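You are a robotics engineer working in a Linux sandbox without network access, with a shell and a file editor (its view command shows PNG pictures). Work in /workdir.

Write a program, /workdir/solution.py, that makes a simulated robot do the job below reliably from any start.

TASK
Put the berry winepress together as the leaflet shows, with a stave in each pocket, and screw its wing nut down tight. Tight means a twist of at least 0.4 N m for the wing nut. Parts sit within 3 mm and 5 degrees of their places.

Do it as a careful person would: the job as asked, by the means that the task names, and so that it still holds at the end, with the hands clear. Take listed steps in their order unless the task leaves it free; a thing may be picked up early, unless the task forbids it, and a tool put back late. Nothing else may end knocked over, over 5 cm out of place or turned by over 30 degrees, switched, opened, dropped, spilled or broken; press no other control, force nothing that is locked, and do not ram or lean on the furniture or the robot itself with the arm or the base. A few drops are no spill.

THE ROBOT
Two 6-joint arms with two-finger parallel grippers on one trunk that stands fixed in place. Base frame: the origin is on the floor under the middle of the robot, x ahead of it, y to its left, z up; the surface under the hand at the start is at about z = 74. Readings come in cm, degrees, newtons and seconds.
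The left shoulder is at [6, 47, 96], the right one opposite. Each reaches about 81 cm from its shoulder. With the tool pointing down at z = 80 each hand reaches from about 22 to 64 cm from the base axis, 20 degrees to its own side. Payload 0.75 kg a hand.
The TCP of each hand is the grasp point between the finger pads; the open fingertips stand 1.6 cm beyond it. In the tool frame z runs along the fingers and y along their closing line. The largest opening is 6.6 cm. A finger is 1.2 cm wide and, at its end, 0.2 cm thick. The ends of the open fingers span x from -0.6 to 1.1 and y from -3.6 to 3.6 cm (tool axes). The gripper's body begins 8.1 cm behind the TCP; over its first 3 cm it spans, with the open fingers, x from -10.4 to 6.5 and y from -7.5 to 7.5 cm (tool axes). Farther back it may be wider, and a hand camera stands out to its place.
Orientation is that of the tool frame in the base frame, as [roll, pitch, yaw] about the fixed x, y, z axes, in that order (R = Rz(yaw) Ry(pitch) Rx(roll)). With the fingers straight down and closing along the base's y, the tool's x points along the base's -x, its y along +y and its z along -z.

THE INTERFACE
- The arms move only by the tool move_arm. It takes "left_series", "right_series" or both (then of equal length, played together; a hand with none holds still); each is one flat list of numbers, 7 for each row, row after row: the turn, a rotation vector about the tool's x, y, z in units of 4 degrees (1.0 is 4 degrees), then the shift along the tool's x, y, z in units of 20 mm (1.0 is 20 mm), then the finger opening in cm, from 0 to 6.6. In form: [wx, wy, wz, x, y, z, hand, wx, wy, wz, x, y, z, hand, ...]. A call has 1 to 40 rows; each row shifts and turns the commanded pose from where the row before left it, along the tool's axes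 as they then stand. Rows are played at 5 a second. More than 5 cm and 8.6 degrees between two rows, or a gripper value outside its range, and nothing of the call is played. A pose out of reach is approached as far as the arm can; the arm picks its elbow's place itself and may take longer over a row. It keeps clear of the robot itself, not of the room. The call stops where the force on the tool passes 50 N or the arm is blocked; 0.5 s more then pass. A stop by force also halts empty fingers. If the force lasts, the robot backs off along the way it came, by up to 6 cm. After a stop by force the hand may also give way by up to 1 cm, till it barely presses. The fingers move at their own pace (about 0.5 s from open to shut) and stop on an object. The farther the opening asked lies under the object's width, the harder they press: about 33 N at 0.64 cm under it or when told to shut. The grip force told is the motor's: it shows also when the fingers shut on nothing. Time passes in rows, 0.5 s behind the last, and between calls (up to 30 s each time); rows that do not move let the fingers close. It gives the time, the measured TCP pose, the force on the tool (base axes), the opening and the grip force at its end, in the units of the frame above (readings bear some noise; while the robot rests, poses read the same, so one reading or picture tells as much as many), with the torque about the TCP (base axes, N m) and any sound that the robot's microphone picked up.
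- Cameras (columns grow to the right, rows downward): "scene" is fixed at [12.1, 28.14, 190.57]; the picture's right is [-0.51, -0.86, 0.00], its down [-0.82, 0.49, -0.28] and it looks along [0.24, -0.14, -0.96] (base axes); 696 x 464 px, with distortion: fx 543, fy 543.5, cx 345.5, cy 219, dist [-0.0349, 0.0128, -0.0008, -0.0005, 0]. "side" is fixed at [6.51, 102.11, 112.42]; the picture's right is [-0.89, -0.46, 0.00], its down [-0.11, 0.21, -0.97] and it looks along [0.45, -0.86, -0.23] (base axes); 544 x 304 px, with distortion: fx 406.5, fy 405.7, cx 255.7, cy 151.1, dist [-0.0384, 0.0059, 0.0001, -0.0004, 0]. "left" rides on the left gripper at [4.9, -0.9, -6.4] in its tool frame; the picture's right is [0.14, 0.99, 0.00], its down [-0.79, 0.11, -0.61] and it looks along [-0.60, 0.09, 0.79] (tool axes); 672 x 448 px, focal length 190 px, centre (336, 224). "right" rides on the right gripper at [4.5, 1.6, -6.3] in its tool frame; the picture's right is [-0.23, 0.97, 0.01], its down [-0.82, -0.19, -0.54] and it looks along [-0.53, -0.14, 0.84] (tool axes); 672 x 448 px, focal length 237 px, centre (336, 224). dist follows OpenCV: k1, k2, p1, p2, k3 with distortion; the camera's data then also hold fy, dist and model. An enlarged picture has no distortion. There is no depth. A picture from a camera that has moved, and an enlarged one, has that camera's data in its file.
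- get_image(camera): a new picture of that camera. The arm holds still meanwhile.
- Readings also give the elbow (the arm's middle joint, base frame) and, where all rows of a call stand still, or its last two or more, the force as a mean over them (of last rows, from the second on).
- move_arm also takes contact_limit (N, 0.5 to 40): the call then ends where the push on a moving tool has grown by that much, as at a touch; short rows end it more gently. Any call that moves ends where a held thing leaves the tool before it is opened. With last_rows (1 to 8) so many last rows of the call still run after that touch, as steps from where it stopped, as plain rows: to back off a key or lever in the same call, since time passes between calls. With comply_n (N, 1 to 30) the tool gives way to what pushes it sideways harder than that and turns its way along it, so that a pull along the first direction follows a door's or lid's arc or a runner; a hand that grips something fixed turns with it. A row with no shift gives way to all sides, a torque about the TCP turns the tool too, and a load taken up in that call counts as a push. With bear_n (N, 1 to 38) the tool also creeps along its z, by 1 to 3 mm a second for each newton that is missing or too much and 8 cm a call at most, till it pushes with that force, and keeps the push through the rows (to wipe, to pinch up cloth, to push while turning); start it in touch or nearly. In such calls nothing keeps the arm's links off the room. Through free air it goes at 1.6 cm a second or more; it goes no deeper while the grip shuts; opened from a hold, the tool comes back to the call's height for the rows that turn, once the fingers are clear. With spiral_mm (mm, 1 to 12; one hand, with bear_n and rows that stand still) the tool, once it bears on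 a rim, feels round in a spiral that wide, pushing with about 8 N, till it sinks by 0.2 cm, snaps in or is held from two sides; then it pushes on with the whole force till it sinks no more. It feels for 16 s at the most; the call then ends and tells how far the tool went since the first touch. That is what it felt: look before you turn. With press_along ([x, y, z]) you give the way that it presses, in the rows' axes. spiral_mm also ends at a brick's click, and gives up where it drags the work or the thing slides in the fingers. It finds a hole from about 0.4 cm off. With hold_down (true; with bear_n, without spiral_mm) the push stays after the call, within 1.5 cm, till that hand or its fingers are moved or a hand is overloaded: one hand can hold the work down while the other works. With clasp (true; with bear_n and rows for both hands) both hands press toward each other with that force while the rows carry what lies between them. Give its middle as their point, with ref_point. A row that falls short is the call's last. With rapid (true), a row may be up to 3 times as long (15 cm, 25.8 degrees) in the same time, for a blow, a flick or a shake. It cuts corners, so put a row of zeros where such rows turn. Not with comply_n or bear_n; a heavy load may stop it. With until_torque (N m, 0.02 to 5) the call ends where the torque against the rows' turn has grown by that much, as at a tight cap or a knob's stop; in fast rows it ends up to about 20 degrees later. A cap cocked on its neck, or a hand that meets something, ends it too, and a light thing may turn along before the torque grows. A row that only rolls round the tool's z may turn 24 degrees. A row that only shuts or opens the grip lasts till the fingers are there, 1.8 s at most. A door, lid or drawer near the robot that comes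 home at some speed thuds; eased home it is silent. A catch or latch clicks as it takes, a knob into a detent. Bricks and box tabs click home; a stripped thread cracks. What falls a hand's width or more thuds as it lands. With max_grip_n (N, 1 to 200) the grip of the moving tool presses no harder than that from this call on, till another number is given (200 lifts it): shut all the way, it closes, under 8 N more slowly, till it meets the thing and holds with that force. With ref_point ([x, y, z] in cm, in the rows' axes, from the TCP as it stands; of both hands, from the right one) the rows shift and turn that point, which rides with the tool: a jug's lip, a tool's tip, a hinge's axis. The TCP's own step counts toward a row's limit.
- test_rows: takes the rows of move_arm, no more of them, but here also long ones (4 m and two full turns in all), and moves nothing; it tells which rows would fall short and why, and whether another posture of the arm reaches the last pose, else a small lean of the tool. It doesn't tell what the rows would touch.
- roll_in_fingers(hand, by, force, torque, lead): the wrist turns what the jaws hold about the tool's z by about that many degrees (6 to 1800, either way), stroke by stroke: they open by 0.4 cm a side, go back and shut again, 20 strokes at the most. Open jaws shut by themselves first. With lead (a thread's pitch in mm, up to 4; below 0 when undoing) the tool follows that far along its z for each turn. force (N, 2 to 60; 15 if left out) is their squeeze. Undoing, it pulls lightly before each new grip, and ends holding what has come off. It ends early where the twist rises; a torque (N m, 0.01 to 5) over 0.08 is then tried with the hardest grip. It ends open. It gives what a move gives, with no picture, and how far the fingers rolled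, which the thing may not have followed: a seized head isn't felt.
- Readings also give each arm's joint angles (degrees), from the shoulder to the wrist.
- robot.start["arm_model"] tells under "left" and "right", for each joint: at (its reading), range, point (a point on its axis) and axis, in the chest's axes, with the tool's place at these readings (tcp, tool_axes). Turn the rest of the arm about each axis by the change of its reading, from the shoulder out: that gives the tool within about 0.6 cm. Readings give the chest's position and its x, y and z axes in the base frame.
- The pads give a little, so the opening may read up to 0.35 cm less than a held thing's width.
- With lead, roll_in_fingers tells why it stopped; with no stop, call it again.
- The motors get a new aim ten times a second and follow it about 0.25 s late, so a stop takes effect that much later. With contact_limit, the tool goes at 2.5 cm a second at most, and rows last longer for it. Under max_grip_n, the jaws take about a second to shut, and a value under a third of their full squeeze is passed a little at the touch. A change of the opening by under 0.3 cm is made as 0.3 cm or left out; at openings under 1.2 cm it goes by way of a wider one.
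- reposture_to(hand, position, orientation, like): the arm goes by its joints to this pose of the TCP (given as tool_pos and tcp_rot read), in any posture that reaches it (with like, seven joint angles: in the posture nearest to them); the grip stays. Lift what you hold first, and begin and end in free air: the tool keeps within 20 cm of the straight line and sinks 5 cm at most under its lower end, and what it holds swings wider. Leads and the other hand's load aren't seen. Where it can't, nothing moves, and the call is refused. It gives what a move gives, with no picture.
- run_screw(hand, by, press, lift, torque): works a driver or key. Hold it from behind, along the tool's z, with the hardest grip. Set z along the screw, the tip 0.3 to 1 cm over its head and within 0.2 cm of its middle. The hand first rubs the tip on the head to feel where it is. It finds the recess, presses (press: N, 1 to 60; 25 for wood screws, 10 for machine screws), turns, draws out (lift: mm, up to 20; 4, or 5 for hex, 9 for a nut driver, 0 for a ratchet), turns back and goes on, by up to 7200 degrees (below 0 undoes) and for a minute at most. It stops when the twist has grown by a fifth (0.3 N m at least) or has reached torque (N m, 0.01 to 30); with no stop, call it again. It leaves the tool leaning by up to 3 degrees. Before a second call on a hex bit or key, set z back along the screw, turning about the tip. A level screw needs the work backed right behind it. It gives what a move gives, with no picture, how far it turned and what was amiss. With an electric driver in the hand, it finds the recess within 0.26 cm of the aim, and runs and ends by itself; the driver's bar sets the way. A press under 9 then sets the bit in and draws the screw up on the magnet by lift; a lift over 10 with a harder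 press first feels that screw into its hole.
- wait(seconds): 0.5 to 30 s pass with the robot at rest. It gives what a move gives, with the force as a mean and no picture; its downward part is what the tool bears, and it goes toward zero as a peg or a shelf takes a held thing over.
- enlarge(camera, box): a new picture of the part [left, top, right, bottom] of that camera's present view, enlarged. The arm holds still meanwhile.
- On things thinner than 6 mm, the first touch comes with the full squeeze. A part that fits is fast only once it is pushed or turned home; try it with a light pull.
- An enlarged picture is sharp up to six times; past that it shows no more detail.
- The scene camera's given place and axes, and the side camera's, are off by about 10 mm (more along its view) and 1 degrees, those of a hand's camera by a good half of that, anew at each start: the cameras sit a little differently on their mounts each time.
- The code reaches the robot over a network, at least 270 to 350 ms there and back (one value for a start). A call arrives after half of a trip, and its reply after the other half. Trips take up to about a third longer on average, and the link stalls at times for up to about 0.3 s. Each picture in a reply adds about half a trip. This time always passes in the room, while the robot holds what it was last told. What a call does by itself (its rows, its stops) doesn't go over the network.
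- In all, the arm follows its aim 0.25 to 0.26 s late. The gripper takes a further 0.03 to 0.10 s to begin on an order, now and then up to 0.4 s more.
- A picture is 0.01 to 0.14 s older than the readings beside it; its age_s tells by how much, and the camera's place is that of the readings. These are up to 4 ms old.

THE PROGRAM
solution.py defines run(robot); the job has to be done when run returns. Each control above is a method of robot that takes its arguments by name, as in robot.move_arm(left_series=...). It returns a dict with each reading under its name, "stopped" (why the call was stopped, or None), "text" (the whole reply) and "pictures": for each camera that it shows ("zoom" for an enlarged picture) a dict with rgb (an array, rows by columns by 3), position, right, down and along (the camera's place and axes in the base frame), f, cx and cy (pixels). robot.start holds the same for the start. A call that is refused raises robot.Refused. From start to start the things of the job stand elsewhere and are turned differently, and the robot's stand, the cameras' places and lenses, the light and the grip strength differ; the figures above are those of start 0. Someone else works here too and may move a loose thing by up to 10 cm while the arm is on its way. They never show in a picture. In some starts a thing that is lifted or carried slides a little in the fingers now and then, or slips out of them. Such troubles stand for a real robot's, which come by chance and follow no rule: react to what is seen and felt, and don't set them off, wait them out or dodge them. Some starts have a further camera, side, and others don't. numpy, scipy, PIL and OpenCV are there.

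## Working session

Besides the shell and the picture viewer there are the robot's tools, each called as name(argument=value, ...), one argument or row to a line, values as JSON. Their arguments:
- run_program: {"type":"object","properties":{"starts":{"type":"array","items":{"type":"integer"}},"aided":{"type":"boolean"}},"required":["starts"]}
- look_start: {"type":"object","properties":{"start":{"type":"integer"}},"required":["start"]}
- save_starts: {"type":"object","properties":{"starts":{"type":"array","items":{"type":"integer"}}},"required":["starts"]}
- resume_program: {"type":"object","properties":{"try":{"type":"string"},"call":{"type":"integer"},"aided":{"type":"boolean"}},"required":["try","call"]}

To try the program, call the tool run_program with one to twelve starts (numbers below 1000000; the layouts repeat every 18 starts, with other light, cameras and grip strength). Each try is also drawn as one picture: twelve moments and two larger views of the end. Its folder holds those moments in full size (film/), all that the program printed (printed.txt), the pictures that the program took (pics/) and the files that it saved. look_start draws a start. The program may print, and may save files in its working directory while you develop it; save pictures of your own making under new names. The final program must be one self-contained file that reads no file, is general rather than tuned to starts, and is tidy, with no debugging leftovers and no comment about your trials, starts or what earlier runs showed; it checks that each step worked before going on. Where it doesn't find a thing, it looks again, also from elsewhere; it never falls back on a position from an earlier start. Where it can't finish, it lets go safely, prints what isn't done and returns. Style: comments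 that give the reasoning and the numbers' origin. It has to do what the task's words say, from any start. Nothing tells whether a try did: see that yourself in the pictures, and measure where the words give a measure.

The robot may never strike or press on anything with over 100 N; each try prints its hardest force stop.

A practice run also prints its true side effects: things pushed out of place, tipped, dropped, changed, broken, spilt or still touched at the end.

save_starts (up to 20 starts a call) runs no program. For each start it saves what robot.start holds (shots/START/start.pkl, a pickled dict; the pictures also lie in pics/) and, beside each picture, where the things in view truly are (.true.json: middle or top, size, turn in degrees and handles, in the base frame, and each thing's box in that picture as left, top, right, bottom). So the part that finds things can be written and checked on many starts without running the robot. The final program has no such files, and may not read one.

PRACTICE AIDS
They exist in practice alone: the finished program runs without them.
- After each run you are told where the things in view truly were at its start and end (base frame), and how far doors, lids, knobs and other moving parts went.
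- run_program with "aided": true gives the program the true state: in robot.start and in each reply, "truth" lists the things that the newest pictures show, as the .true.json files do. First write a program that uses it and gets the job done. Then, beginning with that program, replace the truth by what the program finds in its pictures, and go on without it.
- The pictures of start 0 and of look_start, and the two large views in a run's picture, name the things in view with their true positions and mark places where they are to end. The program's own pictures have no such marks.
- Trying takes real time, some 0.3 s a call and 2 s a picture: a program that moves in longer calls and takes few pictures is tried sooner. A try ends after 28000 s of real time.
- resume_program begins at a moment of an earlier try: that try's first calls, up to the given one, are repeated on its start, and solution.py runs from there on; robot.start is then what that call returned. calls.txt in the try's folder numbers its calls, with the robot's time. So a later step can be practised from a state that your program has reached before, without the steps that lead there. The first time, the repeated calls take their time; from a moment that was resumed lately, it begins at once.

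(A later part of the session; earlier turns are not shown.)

```bash
cd /workdir && ls && wc -l src/* dev/*.py && grep -E "ERR|calibrated|shut" runs/025_*/trace.txt | cut -c1-200
```

```text
__pycache__
build.py
dev
mont.py
pics
runs
shots
show.py
solution.py
src
start0
   103 src/10_geometry.py
   140 src/20_solids.py
   125 src/30_parts.py
   166 src/40_vision.py
    83 src/45_search.py
    60 src/50_kinematics.py
   203 src/55_arm.py
    52 src/60_world.py
   217 src/65_bench.py
    83 src/70_plans.py
   145 src/80_skills.py
    73 dev/dv.py
    13 dev/ed.py
    54 dev/harness.py
    69 dev/k0.py
    41 dev/m_base.py
    16 dev/m_base2.py
    40 dev/m_cal.py
    18 dev/m_col.py
    43 dev/m_err.py
    27 dev/m_fric.py
    11 dev/m_k.py
    46 dev/m_parts.py
    56 dev/m_parts2.py
    14 dev/m_stave.py
    14 dev/t_cal.py
    11 dev/t_fits.py
     8 dev/t_leaf.py
    11 dev/t_plan.py
    21 dev/t_search.py
  1963 total
runs/025_start0/trace.txt:[61] calibrated [54.99  8.76 74.17] yaw 1.9 scale 0.9871 left 0.62 n 24
runs/025_start0/trace.txt:[80] ERR stave [ 0.28 -0.32  0.21] 0.47
runs/025_start0/trace.txt:[80] ERR stave [ 0.31 -0.33  0.21] 0.5
runs/025_start0/trace.txt:[80] ERR stave [ 0.25 -0.33  0.21] 0.46
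runs/025_start0/trace.txt:[80] ERR stave [ 0.29 -0.34  0.21] 0.49
runs/025_start0/trace.txt:[80] ERR stave [ 0.22 -0.34  0.21] 0.46
runs/025_start0/trace.txt:[80] ERR stave [ 0.01 -0.41  0.21] 0.46
runs/025_start0/trace.txt:[80] ERR stave [-0.03 -0.34  0.21] 0.4
runs/025_start0/trace.txt:[80] ERR stave [-0.08 -0.37  0.21] 0.43
runs/025_start0/trace.txt:[80] ERR stave [-0.03 -0.4   0.21] 0.46
runs/025_start0/trace.txt:[80] ERR stave [-0.07 -0.34  0.21] 0.4
runs/025_start0/trace.txt:[80] ERR drain disc [ 0.39 -0.41  0.16] 0.59
runs/025_start0/trace.txt:[80] ERR pressing plate [-0.02 -0.43  0.15] 0.46
runs/025_start0/trace.txt:[80] ERR spacer block [-0.19 -0.38  0.15] 0.45
runs/025_start0/trace.txt:[80] ERR thrust collar [-0.13 -0.4   0.16] 0.45
runs/025_start0/trace.txt:[80] ERR hoop [ 0.1  -0.29  0.15] 0.34
runs/025_start0/trace.txt:[80] ERR wing nut [-0.25 -0.4   0.16] 0.49
runs/025_start0/trace.txt:[82] shut 0.0 0.0
runs/025_start2/trace.txt:[62] calibrated [53.16 -4.06 73.51] yaw -11.3 scale 0.9962 left 0.55 n 24
runs/025_start2/trace.txt:[86] ERR stave [-0.44 -0.44  0.09] 0.63
runs/025_start2/trace.txt:[86] ERR stave [-0.38 -0.47  0.09] 0.61
runs/025_start2/trace.txt:[86] ERR stave [-0.41 -0.51  0.09] 0.65
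runs/025_start2/trace.txt:[86] ERR stave [-0.44 -0.44  0.09] 0.63
runs/025_start2/trace.txt:[86] ERR stave [-0.47 -0.48  0.09] 0.67
runs/025_start2/trace.txt:[86] ERR stave [-0.56 -0.32  0.09] 0.65
runs/025_start2/trace.txt:[86] ERR stave [-0.55 -0.32  0.09] 0.64
runs/025_start2/trace.txt:[86] ERR stave [-0.55 -0.31  0.09] 0.63
runs/025_start2/trace.txt:[86] ERR stave [-0.54 -0.3   0.09] 0.63
runs/025_start2/trace.txt:[86] ERR stave [-0.54 -0.3   0.09] 0.62
runs/025_start2/trace.txt:[86] ERR drain disc [-0.5  -0.56  0.11] 0.76
runs/025_start2/trace.txt:[86] ERR pressing plate [-0.53 -0.27  0.1 ] 0.6
runs/025_start2/trace.txt:[86] ERR spacer block [-0.48 -0.31  0.1 ] 0.58
runs/025_start2/trace.txt:[86] ERR thrust collar [-0.58 -0.32  0.11] 0.67
runs/025_start2/trace.txt:[86] ERR hoop [-0.49 -0.47  0.1 ] 0.69
runs/025_start2/trace.txt:[86] ERR wing nut [-0.45 -0.34  0.11] 0.57
runs/025_start2/trace.txt:[88] shut 0.0 0.0
runs/025_start3/trace.txt:[63] calibrated [53.94  8.   74.83] yaw 6.4 scale 0.9785 left 0.99 n 24
runs/025_start3/trace.txt:[93] ERR stave [0.96 0.41 0.13] 1.06
runs/025_start3/trace.txt:[93] ERR stave [0.98 0.36 0.13] 1.05
runs/025_start3/trace.txt:[93] ERR stave [0.89 0.41 0.13] 0.99
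runs/025_start3/trace.txt:[93] ERR stave [0.9  0.36 0.13] 0.98
runs/025_start3/trace.txt:[93] ERR stave [0.92 0.41 0.13] 1.01
runs/025_start3/trace.txt:[93] ERR stave [1.06 0.47 0.13] 1.17
runs/025_start3/trace.txt:[93] ERR stave [1.06 0.44 0.13] 1.15
runs/025_start3/trace.txt:[93] ERR stave [1.05 0.4  0.13] 1.14
runs/025_start3/trace.txt:[93] ERR stave [1.05 0.47 0.13] 1.16
runs/025_start3/trace.txt:[93] ERR stave [1.14 0.44 0.13] 1.23
runs/025_start3/trace.txt:[93] ERR drain disc [0.98 0.47 0.21] 1.1
runs/025_start3/trace.txt:[93] ERR pressing plate [0.97 0.4  0.19] 1.07
runs/025_start3/trace.txt:[93] ERR spacer block [1.12 0.52 0.2 ] 1.25
runs/025_start3/trace.txt:[93] ERR thrust collar [0.98 0.44 0.22] 1.1
runs/025_start3/trace.txt:[93] ERR hoop [1.1  0.53 0.19] 1.24
runs/025_start3/trace.txt:[93] ERR wing nut [1.05 0.4  0.2 ] 1.14
runs/025_start3/trace.txt:[95] shut 0.0 0.0
runs/025_start4/trace.txt:[64] calibrated [50.6   5.68 73.56] yaw 11.8 scale 0.9925 left 0.87 n 24
runs/025_start4/trace.txt:[98] ERR stave [ 0.16 -0.14  0.22] 0.3
runs/025_start4/trace.txt:[98] ERR stave [ 0.16 -0.2   0.22] 0.34
runs/025_start4/trace.txt:[98] ERR stave [ 0.16 -0.17  0.22] 0.32
runs/025_start4/trace.txt:[98] ERR stave [ 0.06 -0.13  0.22] 0.27
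runs/025_start4/trace.txt:[98] ERR stave [ 0.07 -0.2   0.22] 0.31
runs/025_start4/trace.txt:[98] ERR stave [-0.11 -0.05  0.22] 0.25
runs/025_start4/trace.txt:[98] ERR stave [-0.13 -0.12  0.22] 0.28
runs/025_start4/trace.txt:[98] ERR stave [-0.15 -0.09  0.22] 0.29
runs/025_start4/trace.txt:[98] ERR stave [-0.18 -0.06  0.22] 0.29
runs/025_start4/trace.txt:[98] ERR stave [-0.2  -0.13  0.22] 0.33
runs/025_start4/trace.txt:[98] ERR drain disc [ 0.   -0.04  0.15] 0.16
runs/025_start4/trace.txt:[98] ERR pressing plate [-0.16 -0.23  0.14] 0.31
runs/025_start4/trace.txt:[98] ERR spacer block [-0.32 -0.2   0.15] 0.41
runs/025_start4/trace.txt:[98] ERR thrust collar [-0.14 -0.1   0.15] 0.23
runs/025_start4/trace.txt:[98] ERR hoop [ 0.04 -0.25  0.14] 0.29
runs/025_start4/trace.txt:[98] ERR wing nut [-0.23 -0.12  0.16] 0.3
runs/025_start4/trace.txt:[100] shut 0.0 0.0
runs/025_start5/trace.txt:[61] calibrated [48.41 -0.04 74.66] yaw -4.9 scale 1.0299 left 0.61 n 24
runs/025_start5/trace.txt:[80] ERR stave [ 0.01 -0.16  0.2 ] 0.25
runs/025_start5/trace.txt:[80] ERR stave [-0.04 -0.17  0.2 ] 0.26
runs/025_start5/trace.txt:[80] ERR stave [ 0.   -0.18  0.2 ] 0.27
runs/025_start5/trace.txt:[80] ERR stave [ 0.04 -0.18  0.2 ] 0.28
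runs/025_start5/trace.txt:[80] ERR stave [-0.01 -0.19  0.2 ] 0.28
runs/025_start5/trace.txt:[80] ERR stave [ 0.04 -0.07  0.2 ] 0.22
runs/025_start5/trace.txt:[80] ERR stave [ 0.11 -0.14  0.2 ] 0.27
runs/025_start5/trace.txt:[80] ERR stave [ 0.09 -0.1   0.2 ] 0.24
runs/025_start5/trace.txt:[80] ERR stave [ 0.07 -0.17  0.2 ] 0.27
runs/025_start5/trace.txt:[80] ERR stave [ 0.14 -0.13  0.2 ] 0.28
runs/025_start5/trace.txt:[80] ERR drain disc [-0.07 -0.25  0.18] 0.32
runs/025_start5/trace.txt:[80] ERR pressing plate [ 0.22 -0.07  0.21] 0.32
runs/025_start5/trace.txt:[80] ERR spacer block [ 0.2  -0.07  0.2 ] 0.29
runs/025_start5/trace.txt:[80] ERR thrust collar [ 0.17 -0.03  0.18] 0.25
runs/025_start5/trace.txt:[80] ERR hoop [ 0.07 -0.2   0.21] 0.3
runs/025_start5/trace.txt:[80] ERR wing nut [ 0.06 -0.11  0.22] 0.25
runs/025_start5/trace.txt:[82] shut 0.0 0.0
runs/025_start6/trace.txt:[63] calibrated [43.11 15.47 73.3 ] yaw -1.0 scale 0.9843 left 0.88 n 24
runs/025_start6/trace.txt:[82] ERR stave [-0.22  0.34  0.22] 0.46
runs/025_start6/trace.txt:[82] ERR stave [-0.18  0.34  0.22] 0.45
runs/025_start6/trace.txt:[82] ERR stave [-0.15  0.34  0.22] 0.44
runs/025_start6/trace.txt:[82] ERR stave [-0.11  0.34  0.22] 0.43
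runs/025_start6/trace.txt:[82] ERR stave [-0.08  0.35  0.22] 0.42
runs/025_start6/trace.txt:[82] ERR stave [0.22 0.54 0.22] 0.63
runs/025_start6/trace.txt:[82] ERR stave [0.29 0.51 0.22] 0.63
runs/025_start6/trace.txt:[82] ERR stave [0.35 0.48 0.22] 0.63
runs/025_start6/trace.txt:[82] ERR stave [0.32 0.44 0.22] 0.59
runs/025_start6/trace.txt:[82] ERR stave [0.38 0.41 0.22] 0.61
runs/025_start6/trace.txt:[82] ERR drain disc [-0.28  0.48  0.18] 0.58
runs/025_start6/trace.txt:[82] ERR pressing plate [0.27 0.8  0.17] 0.86
runs/025_start6/trace.txt:[82] ERR spacer block [0.58 0.5  0.18] 0.79
runs/025_start6/trace.txt:[82] ERR thrust collar [0.21 0.58 0.19] 0.64
runs/025_start6/trace.txt:[82] ERR hoop [-0.01  0.54  0.17] 0.56
runs/025_start6/trace.txt:[82] ERR wing nut [0.15 0.76 0.18] 0.8
runs/025_start6/trace.txt:[84] shut 0.0 0.0
runs/025_start7/trace.txt:[61] calibrated [56.14 -2.97 73.87] yaw -8.2 scale 1.0003 left 0.67 n 24
runs/025_start7/trace.txt:[80] ERR stave [-0.49  0.25  0.17] 0.57
runs/025_start7/trace.txt:[80] ERR stave [-0.38  0.3   0.17] 0.51
runs/025_start7/trace.txt:[80] ERR stave [-0.37  0.26  0.17] 0.48
runs/025_start7/trace.txt:[80] ERR stave [-0.37  0.31  0.17] 0.51
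runs/025_start7/trace.txt:[80] ERR stave [-0.36  0.27  0.17] 0.48
runs/025_start7/trace.txt:[80] ERR stave [0.07 0.26 0.17] 0.32
runs/025_start7/trace.txt:[80] ERR stave [0.1  0.32 0.17] 0.38
runs/025_start7/trace.txt:[80] ERR stave [0.14 0.28 0.17] 0.36
runs/025_start7/trace.txt:[80] ERR stave [0.17 0.25 0.17] 0.34
runs/025_start7/trace.txt:[80] ERR stave [0.11 0.21 0.17] 0.29
runs/025_start7/trace.txt:[80] ERR drain disc [-0.53  0.34  0.17] 0.65
runs/025_start7/trace.txt:[80] ERR pressing plate [0.05 0.39 0.17] 0.43
runs/025_start7/trace.txt:[80] ERR spacer block [0.04 0.2  0.17] 0.26
runs/025_start7/trace.txt:[80] ERR thrust collar [0.11 0.52 0.17] 0.56
runs/025_start7/trace.txt:[80] ERR hoop [-0.22  0.24  0.17] 0.36
runs/025_start7/trace.txt:[80] ERR wing nut [-0.04  0.27  0.18] 0.32
runs/025_start7/trace.txt:[82] shut 0.0 0.0
runs/025_start8/trace.txt:[61] calibrated [47.36  0.71 73.95] yaw -13.1 scale 1.0159 left 0.54 n 24
runs/025_start8/trace.txt:[80] ERR stave [0.23 0.6  0.12] 0.65
runs/025_start8/trace.txt:[80] ERR stave [0.29 0.58 0.12] 0.67
runs/025_start8/trace.txt:[80] ERR stave [0.26 0.57 0.12] 0.64
runs/025_start8/trace.txt:[80] ERR stave [0.32 0.56 0.12] 0.66
runs/025_start8/trace.txt:[80] ERR stave [0.39 0.54 0.12] 0.68
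runs/025_start8/trace.txt:[80] ERR stave [0.61 0.56 0.12] 0.84
runs/025_start8/trace.txt:[80] ERR stave [0.66 0.48 0.12] 0.82
runs/025_start8/trace.txt:[80] ERR stave [0.71 0.49 0.12] 0.88
runs/025_start8/trace.txt:[80] ERR stave [0.77 0.41 0.12] 0.88
runs/025_start8/trace.txt:[80] ERR stave [0.82 0.43 0.12] 0.93
runs/025_start8/trace.txt:[80] ERR drain disc [0.13 0.72 0.16] 0.75
runs/025_start8/trace.txt:[80] ERR pressing plate [0.54 0.55 0.18] 0.79
runs/025_start8/trace.txt:[80] ERR spacer block [0.88 1.02 0.17] 1.35
runs/025_start8/trace.txt:[80] ERR thrust collar [1.09 0.48 0.16] 1.2
runs/025_start8/trace.txt:[80] ERR hoop [0.32 0.74 0.18] 0.82
runs/025_start8/trace.txt:[80] ERR wing nut [1.18 0.7  0.18] 1.38
runs/025_start8/trace.txt:[82] shut 0.0 0.0
runs/025_start9/trace.txt:[73] calibrated [ 46.38 -10.21  74.61] yaw -2.9 scale 0.9308 left 1.06 n 24
runs/025_start9/trace.txt:[92] ERR stave [ 0.21 -0.06  0.18] 0.28
runs/025_start9/trace.txt:[92] ERR stave [ 0.2  -0.14  0.18] 0.3
runs/025_start9/trace.txt:[92] ERR stave [ 0.19 -0.13  0.18] 0.29
runs/025_start9/trace.txt:[92] ERR stave [ 0.18 -0.11  0.18] 0.28
runs/025_start9/trace.txt:[92] ERR stave [ 0.27 -0.1   0.18] 0.34
runs/025_start9/trace.txt:[92] ERR stave [ 0.32 -0.04  0.18] 0.36
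runs/025_start9/trace.txt:[92] ERR stave [ 0.36 -0.03  0.18] 0.4
runs/025_start9/trace.txt:[92] ERR stave [ 0.41 -0.01  0.18] 0.45
runs/025_start9/trace.txt:[92] ERR stave [0.36 0.01 0.18] 0.4
runs/025_start9/trace.txt:[92] ERR stave [0.41 0.02 0.18] 0.44
runs/025_start9/trace.txt:[92] ERR drain disc [0.32 0.1  0.25] 0.41
runs/025_start9/trace.txt:[92] ERR pressing plate [0.34 0.01 0.18] 0.39
runs/025_start9/trace.txt:[92] ERR spacer block [ 0.14 -0.05  0.22] 0.26
runs/025_start9/trace.txt:[92] ERR thrust collar [0.35 0.01 0.27] 0.44
runs/025_start9/trace.txt:[92] ERR hoop [ 0.14 -0.08  0.18] 0.25
runs/025_start9/trace.txt:[92] ERR wing nut [0.36 0.15 0.2 ] 0.44
runs/025_start9/trace.txt:[94] shut 0.0 0.0
```

```bash
cd /workdir && cat solution.py build.py dev/harness.py dev/ed.py
```

```text
import sys; sys.path.insert(0,'/workdir/dev')
from harness import *
@guarded
def run(robot):
    H.keep=False
    b=H.bench=Bench(robot); b.survey(); b.link.call('wait',seconds=.5); save_state(None)
    for t in robot.start['truth']:
        d=[apply(x.T,x.body.centre)-t['centre'] for x in b.named(t['name']) if x.T is not None]
        say('ERR',t['name'],min(d,key=norm) if d else None, round(min(map(norm,d)),2) if d else 99)
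    say('shut',b.arms[0].fingers(0),b.arms[1].fingers(0))
import glob,sys
def build(pattern='/workdir/src/[0-9]*.py'):
    return '\n\n'.join(open(f).read() for f in sorted(glob.glob(pattern)))
if __name__=='__main__':
    open('/workdir/dev/S.py','w').write(build())
# development wrapper: runs src with a trace that logs and draws
import sys; sys.path.insert(0,'/workdir/dev')
import dv, time, traceback
from dv import *
class H: log=None; truth=None; n=0; fits=[]; bench=None; calls=0; miss=[]; t=0; keep=True
def say(*a):
    if H.log is None: H.log=open('trace.txt','w')
    if H.miss: m=H.miss; H.miss=[]; say('   settle',len(m),m[0],m[-1])
    print('[%d]'%H.calls,*a,file=H.log,flush=True)
def trace(kind,*a):
    if kind=='picture':
        H.calls+=1
        if a[1].get('truth'): H.truth=a[1]['truth']
    elif kind=='call':
        H.calls+=1; r=a[2]; H.t=r['time_s']
        extra=[l for l in r['text'].split('\n') if not l.startswith(('left_','right_','time_s','chest','left joints','right joints'))]
        if r['stopped'] or extra: say('!!',a[0],r['stopped'],extra,[r[h+'_force'] for h in SHOULDERS])
    elif kind=='fit':
        tag,views,body,fit,others=a; H.n+=1; os.makedirs('fits',exist_ok=True)
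        name=([k for k,b in H.bench.kit.items() if b is body]+['?'])[0]
        say('  fit',H.n,tag,name,'%.2f'%fit.score,fit.count,fit.T[:3,3],'yaw %.1f lean %.1f'%(yaw_of(fit.T)/DEG,lean_of(fit.T)/DEG),'sd',fit.spread[:3])
        ims=[cv2.resize(draw(v,body,fit.T,others,txt='%d %s %.2f'%(H.n,tag,fit.score)),(672,448)) for v in views]
        cv2.imwrite('fits/%03d.jpg'%H.n,np.hstack(ims)[...,::-1])
        if H.keep: pickle.dump(dict(tag=tag,name=name,body=body,s=H.bench.scale,T=fit.T,others=others,views=[(dict(rgb=v.rgb,f=v.f,cx=v.middle[0]+.5,cy=v.middle[1]+.5),v.T,v.q) for v in views]),open('fits/%03d.pkl'%H.n,'wb'))
    elif kind=='miss': H.miss.append(a[0])
    elif kind=='candidate': pass
    elif kind=='grasp': a[0].tag=a[1]
    elif kind=='travel':
        if a[1]>0: say('  travel',a[0].name,'crowding %.1f'%a[1],a[2:])
    elif kind=='calibrated':
        x=a[0]; say('calibrated',x[:3],'yaw %.1f scale %.4f left %.2f n %d'%(x[3]/DEG,x[4],a[1],a[2]))
        for e in x[5:].reshape(2,-1): say('   ',e[:6]/DEG,e[6:9],e[9:12]/DEG,e[12:15],e[15:]/DEG)
    elif kind=='state': save_state(a[0])
    else: say(kind,*a)
dv.trace=trace
def save_state(job):
    b=H.bench; robot=b.link.robot; b.link.robot=None; rd=b.link.reading; b.link.reading=None
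    pt=[(t,t.patch,t.mapped_at) for t in b.things]
    for t in b.things: t.patch=t.mapped_at=None
    os.makedirs('states',exist_ok=True); pickle.dump((job,b,robot.start['pictures'],H.calls),open('states/%d.pkl'%H.calls,'wb'))
    for t,p,m in pt: t.patch,t.mapped_at=p,m
    b.link.robot=robot; b.link.reading=rd; say('state saved at t',H.t)
def load_state(robot,path):
    job,b,pics,H.calls=pickle.load(open(path,'rb')); robot.start['pictures']=pics
    b.link.robot=robot; b.link.reading=robot.wait(seconds=.5); H.calls+=1; H.bench=b
    b.kit=kit_bodies(b.scale)
    for t in b.things: t.body=b.kit[t.name]
    for a in b.arms: a.hand=Hand(a.mount[:3,3]); a.trim=np.zeros((2,6))
    return job
def guarded(f):
    def run(robot):
        try: f(robot)
        except Exception: say(traceback.format_exc()); print('EXC',traceback.format_exc()[-150:])
    return run
import glob
def sub(prefix,*pairs):
    p=glob.glob(f'/workdir/src/{prefix}*.py')[0] if prefix[0].isdigit() else '/workdir/'+prefix
    s=open(p).read()
    for a,b in zip(pairs[::2],pairs[1::2]):
        assert s.count(a)==1,(s.count(a),a)
        s=s.replace(a,b)
    open(p,'w').write(s)
def cut(prefix,start,end,new):
    p=glob.glob(f'/workdir/src/{prefix}*.py')[0] if prefix[0].isdigit() else '/workdir/'+prefix
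    s=open(p).read(); assert s.count(start)==1,(s.count(start),start)
    i=s.index(start); j=s.index(end,i+1) if end else len(s)
    open(p,'w').write(s[:i]+new+s[j:])
```

```bash
cd /workdir && cat src/10_geometry.py src/20_solids.py src/30_parts.py
```

```text
from itertools import product

import cv2
import numpy as np
from scipy.optimize import least_squares
from scipy.spatial import ConvexHull
from scipy.spatial.transform import Rotation

# --------------------------------------------------------------------------
# Geometry.  Lengths are in cm, angles in radians, poses are 4 x 4 matrices.
# Most helpers take stacks of their arguments as well.
# --------------------------------------------------------------------------

DEG = np.pi / 180
UP = np.array([0.0, 0.0, 1.0])


def rot_about(axis, angle):
    i, j = (axis + 1) % 3, (axis + 2) % 3
    R = np.zeros(np.shape(angle) + (3, 3))
    R[..., axis, axis] = 1
    R[..., i, i] = R[..., j, j] = np.cos(angle)
    R[..., j, i], R[..., i, j] = np.sin(angle), -np.sin(angle)
    return R


def rot_x(angle):
    return rot_about(0, angle)


def rot_y(angle):
    return rot_about(1, angle)


def rot_z(angle):
    return rot_about(2, angle)


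def rot_of(vector):
    return cv2.Rodrigues(np.array(vector, float))[0]


def turn_of(R):
    return Rotation.from_matrix(R[..., :3, :3]).as_rotvec()


def norm(v):
    return np.linalg.norm(v, axis=-1)


def unit(v):
    return v / np.maximum(norm(v), 1e-12)[..., None]


def wrap(a, period=2 * np.pi):
    return (a + period / 2) % period - period / 2


def bearing(v):
    return np.arctan2(v[..., 1], v[..., 0])


def pose(R=np.eye(3), p=(0, 0, 0)):
    T = np.zeros(np.broadcast_shapes(np.shape(R)[:-2], np.shape(p)[:-1]) + (4, 4))
    T[..., :3, :3], T[..., :3, 3], T[..., 3, 3] = R, p, 1
    return T


def inv(T):
    return np.linalg.inv(T)


def apply(T, points):
    """Points moved by a pose; a stack of poses gives a stack of point sets."""
    return np.asarray(points) @ np.swapaxes(T[..., :3, :3], -1, -2) + (T[:3, 3] if T.ndim == 2 else T[..., None, :3, 3])


def shifted(T, by):
    return pose(T[..., :3, :3], T[..., :3, 3] + by)


def twist(x):
    """The pose for a shift x[:3] and a rotation vector x[3:6]."""
    return pose(rot_of(x[3:6]), x[:3])


def untwist(T):
    return np.concatenate([T[..., :3, 3], turn_of(T)], -1)


def between(A, B, step):
    """Poses on the straight way from A to B, step cm or 4 * step degrees apart at most."""
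    x = untwist(inv(A) @ B)
    n = int(max(norm(x[:3]), norm(x[3:]) / (4 * DEG)) / step) + 1
    return np.array([A @ twist(x * k / n) for k in range(n + 1)])


def yaw_of(T):
    return np.arctan2(T[1, 0] - T[0, 1], T[0, 0] + T[1, 1])


def lean_of(T):
    return np.arccos(np.clip(T[..., 2, 2], -1, 1))
# --------------------------------------------------------------------------
# Solids: enough of a ray caster to tell which edges of a part a camera sees,
# and which colours lie on their two sides.
# --------------------------------------------------------------------------

EDGE_STEP = 0.25    # cm between the points that stand for an edge


class Block:
    """A convex solid, given by its corners."""

    def __init__(self, corners, colour):
        self.corners, self.colour = np.array(corners, float), colour
        hull = ConvexHull(self.corners)
        faces = []
        for plane in hull.equations:
            if not any(plane[:3] @ other[:3] > 0.9999 for other in faces):
                faces.append(plane)
        self.planes = np.array(faces)
        on = np.abs(self.corners @ self.planes[:, :3].T + self.planes[:, 3]) < 1e-3
        shared = np.triu(on.astype(int) @ on.T, 1)      # an edge's ends share two faces
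        lines = [line_points(self.corners[i], self.corners[j]) for i, j in np.argwhere(shared >= 2)]
        self.points, self.tangents = (np.vstack(x) for x in zip(*lines))

    def edges(self, eye):
        return self.points, self.tangents

    def cast(self, eye, rays):
        """Distance (in ray lengths), normal and colour where each ray enters."""
        height = self.planes[:, :3] @ eye + self.planes[:, 3]
        slope = rays @ self.planes[:, :3].T
        t = -height / np.where(np.abs(slope) < 1e-12, 1e-12, slope)
        entries = np.where(slope < 0, t, -np.inf)
        enter = entries.max(1)
        hit = (enter > 0) & (enter < np.where(slope < 0, np.inf, t).min(1))
        return np.where(hit, enter, np.inf), self.planes[entries.argmax(1), :3], np.tile(self.colour, (len(t), 1))


class Turned:
    """A solid of revolution about z.  Its profile is a list of (radius, height,
    colour of the face that follows) that runs outward along the top and down
    the outside."""

    def __init__(self, profile):
        self.rz = np.array([p[:2] for p in profile], float)
        self.colours = np.array([p[2] for p in profile[:-1]], float)
        step = np.diff(self.rz, axis=0)
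        self.normals = unit(np.c_[-step[:, 1], step[:, 0]])
        points, tangents = [], []
        for r, z in self.rz[:-1]:
            if r > 0:
                a = np.linspace(0, 2 * np.pi, int(np.clip(2 * np.pi * r / EDGE_STEP, 36, 120)), endpoint=False)
                points.append(np.c_[r * np.cos(a), r * np.sin(a), z + 0 * a])
                tangents.append(np.c_[-np.sin(a), np.cos(a), 0 * a])
        self.points, self.tangents = np.vstack(points), np.vstack(tangents)

    def edges(self, eye):
        """The circles, and the two outlines of each outer wall as seen from the eye."""
        lines = [(self.points, self.tangents)]
        distance = norm(eye[:2])
        for (r, top), (_, foot), normal in zip(self.rz, self.rz[1:], self.normals):
            if normal[0] > 0.999 and distance > r:
                for side in (-1, 1):
                    x, y, _ = rot_z(bearing(eye) + side * np.arccos(r / distance)) @ [r, 0, 0]
                    lines.append(line_points(np.array([x, y, top]), np.array([x, y, foot])))
        return tuple(np.vstack(x) for x in zip(*lines))

    def cast(self, eye, rays):
        """Distance (in ray lengths), normal and colour where each ray enters."""
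        # A face is the cone n_r * r + n_z * z = c; squared, that is a quadratic in t.
        n_r, n_z = self.normals.T
        rest = (self.normals * self.rz[:-1]).sum(1) - n_z * eye[2]
        rise = rays[:, 2:] * n_z
        a = (rays[:, :2] ** 2).sum(1)[:, None] * n_r ** 2 - rise ** 2
        b = (rays[:, :2] @ eye[:2])[:, None] * n_r ** 2 + rest * rise
        square = b * b - a * ((eye[:2] @ eye[:2]) * n_r ** 2 - rest ** 2)
        root = np.sqrt(np.maximum(square, 0))
        t = np.stack([-b - root, -b + root]) / np.where(np.abs(a) < 1e-12, 1e-12, a)
        x, y, z = (eye[k] + t * rays[:, k:k + 1] for k in range(3))
        dr, dz = np.hypot(x, y) - self.rz[:-1, 0], z - self.rz[:-1, 1]
        along = dr * n_z - dz * n_r
        hit = (t > 0) & (np.abs(dr * n_r + dz * n_z) < 1e-4) & (along >= 0) & (along <= norm(np.diff(self.rz, axis=0)))
        t = np.where(hit, t, np.inf).min(0)
        face, t = t.argmin(1), t.min(1)
        outward = unit(eye[:2] + np.where(np.isfinite(t), t, 0)[:, None] * rays[:, :2])
        return t, np.c_[outward * n_r[face, None], n_z[face]], self.colours[face]


class Body:
    """A rigid thing made of solids."""

    def __init__(self, *solids):
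        self.solids = solids
        self.points = np.vstack([s.points for s in solids])
        self.centre, self.radius = ball_around(self.points)
        self.balls = [ball_around(s.points) for s in solids]

    def edges(self, eye):
        return tuple(np.vstack(x) for x in zip(*(s.edges(eye) for s in self.solids)))


def line_points(a, b):
    n = max(int(norm(b - a) / EDGE_STEP + 0.37), 1)
    return a + np.outer((np.arange(n) + 0.5) / n, b - a), np.tile(unit(b - a), (n, 1))


def skin(corners, spacing):
    """Points about spacing cm apart on the faces of a convex solid."""
    points = []
    for a, b, c in corners[ConvexHull(corners).simplices]:
        n = int(2 * max(norm(b - a), norm(c - a)) / spacing) + 1
        i, j = np.triu_indices(n + 1)
        points.append(a + np.outer(i / n, b - a) + np.outer(1 - j / n, c - a))
    points = np.vstack(points)
    points = points[np.argsort(-norm(points - corners.mean(0)))]        # of near ones, keep the outermost
    return np.vstack([corners, points[np.unique((points / spacing).round(), axis=0, return_index=True)[1]]])


def ball_around(points):
    centre = (points.min(0) + points.max(0)) / 2
    return centre, norm(points - centre).max() + EDGE_STEP


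def cast(things, eye, rays):
    """Distance (in ray lengths) and colour of what rays meet among (body, pose)
    pairs.  The room is lit from above, so an upright face has about 60 % of a
    level one's brightness; a ray that meets nothing ends on the table."""
    nearest, colours = np.full(len(rays), np.inf), np.tile(np.array(GREEN, float), (len(rays), 1))
    for body, T in things:
        origin, local = apply(inv(T), eye), rays @ T[:3, :3]
        directions = unit(local)
        for solid, (centre, radius) in zip(body.solids, body.balls):
            to = centre - origin
            near = np.flatnonzero(to @ to - (directions @ to) ** 2 < radius ** 2)
            if len(near):
                t, normal, colour = solid.cast(origin, local[near])
                first = t < nearest[near]
                nearest[near[first]] = t[first]
                colours[near[first]] = colour[first] * (0.6 + 0.4 * normal[first] @ T[2, :3])[:, None]
    return nearest, colours
# --------------------------------------------------------------------------
# The parts, measured in close-up pictures.  A kit's sizes all differ from
# these by one common factor, which is measured anew on its base.  Each part's
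# origin is the middle of its underside.
# --------------------------------------------------------------------------

GREEN, RED, DARK_RED = (82, 102, 80), (135, 45, 52), (63, 18, 23)
PALE, BROWN, BRASS = (205, 157, 94), (133, 85, 54), (135, 99, 42)
GREY, STEEL, BLACK = (145, 140, 128), (185, 180, 175), (50, 49, 46)

POCKET_RADIUS, POCKET_FLOOR, DECK, SPINDLE_TOP = 5.0, 3.43, 5.62, 16.45
STAVE_WIDTH, STAVE_THICKNESS, STAVE_LENGTH = 2.4, 0.9, 8.0
SLOT_PITCH, SLOT_FLOOR, RACK_TOP = 4.0, 0.8, 2.4

LOOSE_PARTS = ("hoop", "pressing plate", "drain disc", "spacer block", "wing nut", "thrust collar")    # large ones first
ROUND_PARTS = ("drain disc", "pressing plate", "spacer block", "thrust collar")


def box(xs, ys, zs):
    return np.array([(x, y, z) for x in xs for y in ys for z in zs], float)


def polygon(sides, apothem, z, turn=0.0):
    a = turn + (np.arange(sides) + 0.5) * 2 * np.pi / sides
    return np.c_[np.cos(a), np.sin(a), 0 * a] * apothem / np.cos(np.pi / sides) + z * UP


def bored(s, colour, *corners):
    """A turned part: its profile from the top of the bore round to the bore's foot."""
    shaded = tuple(0.6 * c for c in colour)
    colours = [colour] * (len(corners) - 1) + [shaded, shaded]
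    return Turned([(s * r, s * z, c) for (r, z), c in zip(corners + corners[:1], colours)])


def base_body(s):
    def block(corners, colour, turn=0.0):
        return Block(s * np.array(corners) @ rot_z(turn).T, colour)

    def turned(*profile):
        return Turned([(s * r, s * z, c) for r, z, c in profile])

    floor, lip, half = 3.86, DECK - 0.23, np.tan(18 * DEG)
    tray = turned((0, floor, DARK_RED), (7.57, floor, DARK_RED), (7.57, 4.6, RED), (7.96, 4.6, RED),
                  (8.09, 4.47, RED), (8.09, 3.45, RED), (0, 3.44, RED))
    spindle = turned((0, SPINDLE_TOP, GREY), (0.45, SPINDLE_TOP, GREY), (0.68, SPINDLE_TOP - 0.31, STEEL),
                     (0.68, 7.58, (180, 90, 100)), (0.68, DECK, RED))       # its smooth foot mirrors the deck
    deck = block(np.vstack([polygon(10, a, z, 18 * DEG) for a, z in ((4.33, DECK), (4.52, lip), (4.52, floor))]), RED)
    wall = [(r, side * r * half, z) for side in (-1, 1)
            for r, z in ((5.48, floor), (5.48, lip), (5.67, DECK), (6.0, DECK), (6.0, floor))]
    divider = [corner for r, z in ((4.03, floor), (4.03, lip), (4.42, DECK))
               for corner in ((r, 0, z), (5.655, (5.655 - r) * half, z), (5.655, (r - 5.655) * half, z))]
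    solids = [tray, spindle, deck]
    for turn in np.arange(10) * 36 * DEG:
        solids += [block(wall, RED, turn + 18 * DEG), block(divider, RED, turn)]
    for turn in np.arange(3) * 120 * DEG:
        leg = np.vstack([box((8.3, 9.1), (-0.89, 0.89), [0.41]), box((5.77, 6.57), (-0.89, 0.89), [3.44])])
        bolt = np.vstack([polygon(6, 0.53, z) for z in (0.41, 0.91)]) + [9.79, 0, 0]
        solids += [block(box((8.4, 10.58), (-1.29, 1.29), (0, 0.41)), RED, turn), block(leg, RED, turn),
                   block(bolt, GREY, turn)]
    return Body(*solids)


def stave_body(s):
    w, t = STAVE_WIDTH / 2, STAVE_THICKNESS / 2
    ends = box((0.15 - w, w - 0.15), (0.15 - t, t - 0.15), (0, STAVE_LENGTH))
    return Body(Block(s * np.vstack([ends, box((-w, w), (-t, t), (0.25, STAVE_LENGTH - 0.25))]), PALE))


def rack_body(s):
    return Body(Block(s * box((-10.4, 10.4), (-3, 3), (0, RACK_TOP)), BROWN))


def slot_poses(s):
    return pose(p=s * np.array([(k * SLOT_PITCH, 0, SLOT_FLOOR) for k in range(-2, 3)]))


def loaded_rack_body(s, slots):
    stave = stave_body(s).solids[0]
    return Body(*rack_body(s).solids, *(Block(apply(T, stave.corners), stave.colour) for T in slots))


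def leaflet_body(s, share=1.0):
    """The folded card, or a lower share of it.  Its origin is the middle of its front edge."""
    profile = share * np.array([(0, 0), (15.5, 24.5), (21, 0)])
    return Body(Block([(s * x, s * y, s * z) for x, z in profile for y in (-21, 21)], (290, 280, 265)))


def hoop_body(s):
    """A cap for the staves' tops, with its two lugs on the y axis."""
    side = (90, 108, 87)    # bright metal that mirrors the table
    ring = ((4.63, 1.6, GREY), (6.05, 1.6, GREY), (6.15, 1.5, side), (6.15, 0, side), (5.7, 0, side),
            (5.7, 1.3, side), (4.63, 1.3, side), (4.63, 1.6, side))
    lugs = [Block(s * box((-1.35, 1.35), (5.55 * e, 6.05 * e), (1.6, 3.6)), BLACK) for e in (-1, 1)]
    return Body(Turned([(s * r, s * z, c) for r, z, c in ring]), *lugs)


def nut_body(s):
    """The wing nut, with its wings on the x axis."""
    wing = ((1.3, 0.53), (1.3, 2.22), (3.4, 3.42), (4.2, 3.21), (4.2, 2.41), (3.77, 1.82))
    wings = [Block([(s * e * x, s * y, s * z) for x, z in wing for y in (-0.4, 0.4)], RED) for e in (-1, 1)]
    return Body(bored(s, RED, (0.75, 2.42), (1.29, 2.42), (1.5, 2.21), (1.5, 0), (0.75, 0)), *wings)


def kit_bodies(s):
    return {
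        "base": base_body(s), "rack": rack_body(s), "stave": stave_body(s), "hoop": hoop_body(s),
        "wing nut": nut_body(s), "leaflet": leaflet_body(s),
        "drain disc": Body(bored(s, GREY, (0.76, 1.8), (1.3, 1.8), (1.3, 0.27), (4.19, 0.27), (4.19, 0), (0.76, 0))),
        "pressing plate": Body(bored(s, PALE, (0.76, 3.6), (1.8, 3.6), (1.8, 1.4), (4.2, 1.4), (4.3, 1.3),
                                     (4.3, 0.15), (4.15, 0), (0.76, 0))),
        "spacer block": Body(bored(s, BROWN, (0.76, 2.4), (0.96, 2.6), (2.45, 2.6), (2.6, 2.45), (2.6, 0.15),
                                   (2.45, 0), (0.96, 0), (0.76, 0.2))),
        "thrust collar": Body(bored(s, BRASS, (0.76, 1.03), (0.93, 1.2), (1.5, 1.2), (1.6, 1.1), (1.6, 0.1),
                                    (1.5, 0), (0.93, 0), (0.76, 0.17))),
    }


def rests(name, body):
    """The ways in which a thing may lie on a table at the origin, turned in steps that a search can tell apart."""
    if name != "stave":
        step, period = {"rack": (15, 360), "wing nut": (22.5, 180), "hoop": (30, 180)}.get(name, (360, 360))
        return pose(rot_z(np.arange(0, period, step) * DEG))
    faces = [rot_x(-90 * DEG), rot_x(-90 * DEG) @ rot_z(90 * DEG), np.eye(3)]
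    poses = [pose(R, -(R @ body.centre) * [1, 1, 0] - (body.points @ R[2]).min() * UP) for R in faces]
    return np.array([pose(rot_z(yaw * DEG)) @ T for T in poses for yaw in range(0, 180, 15)])
```

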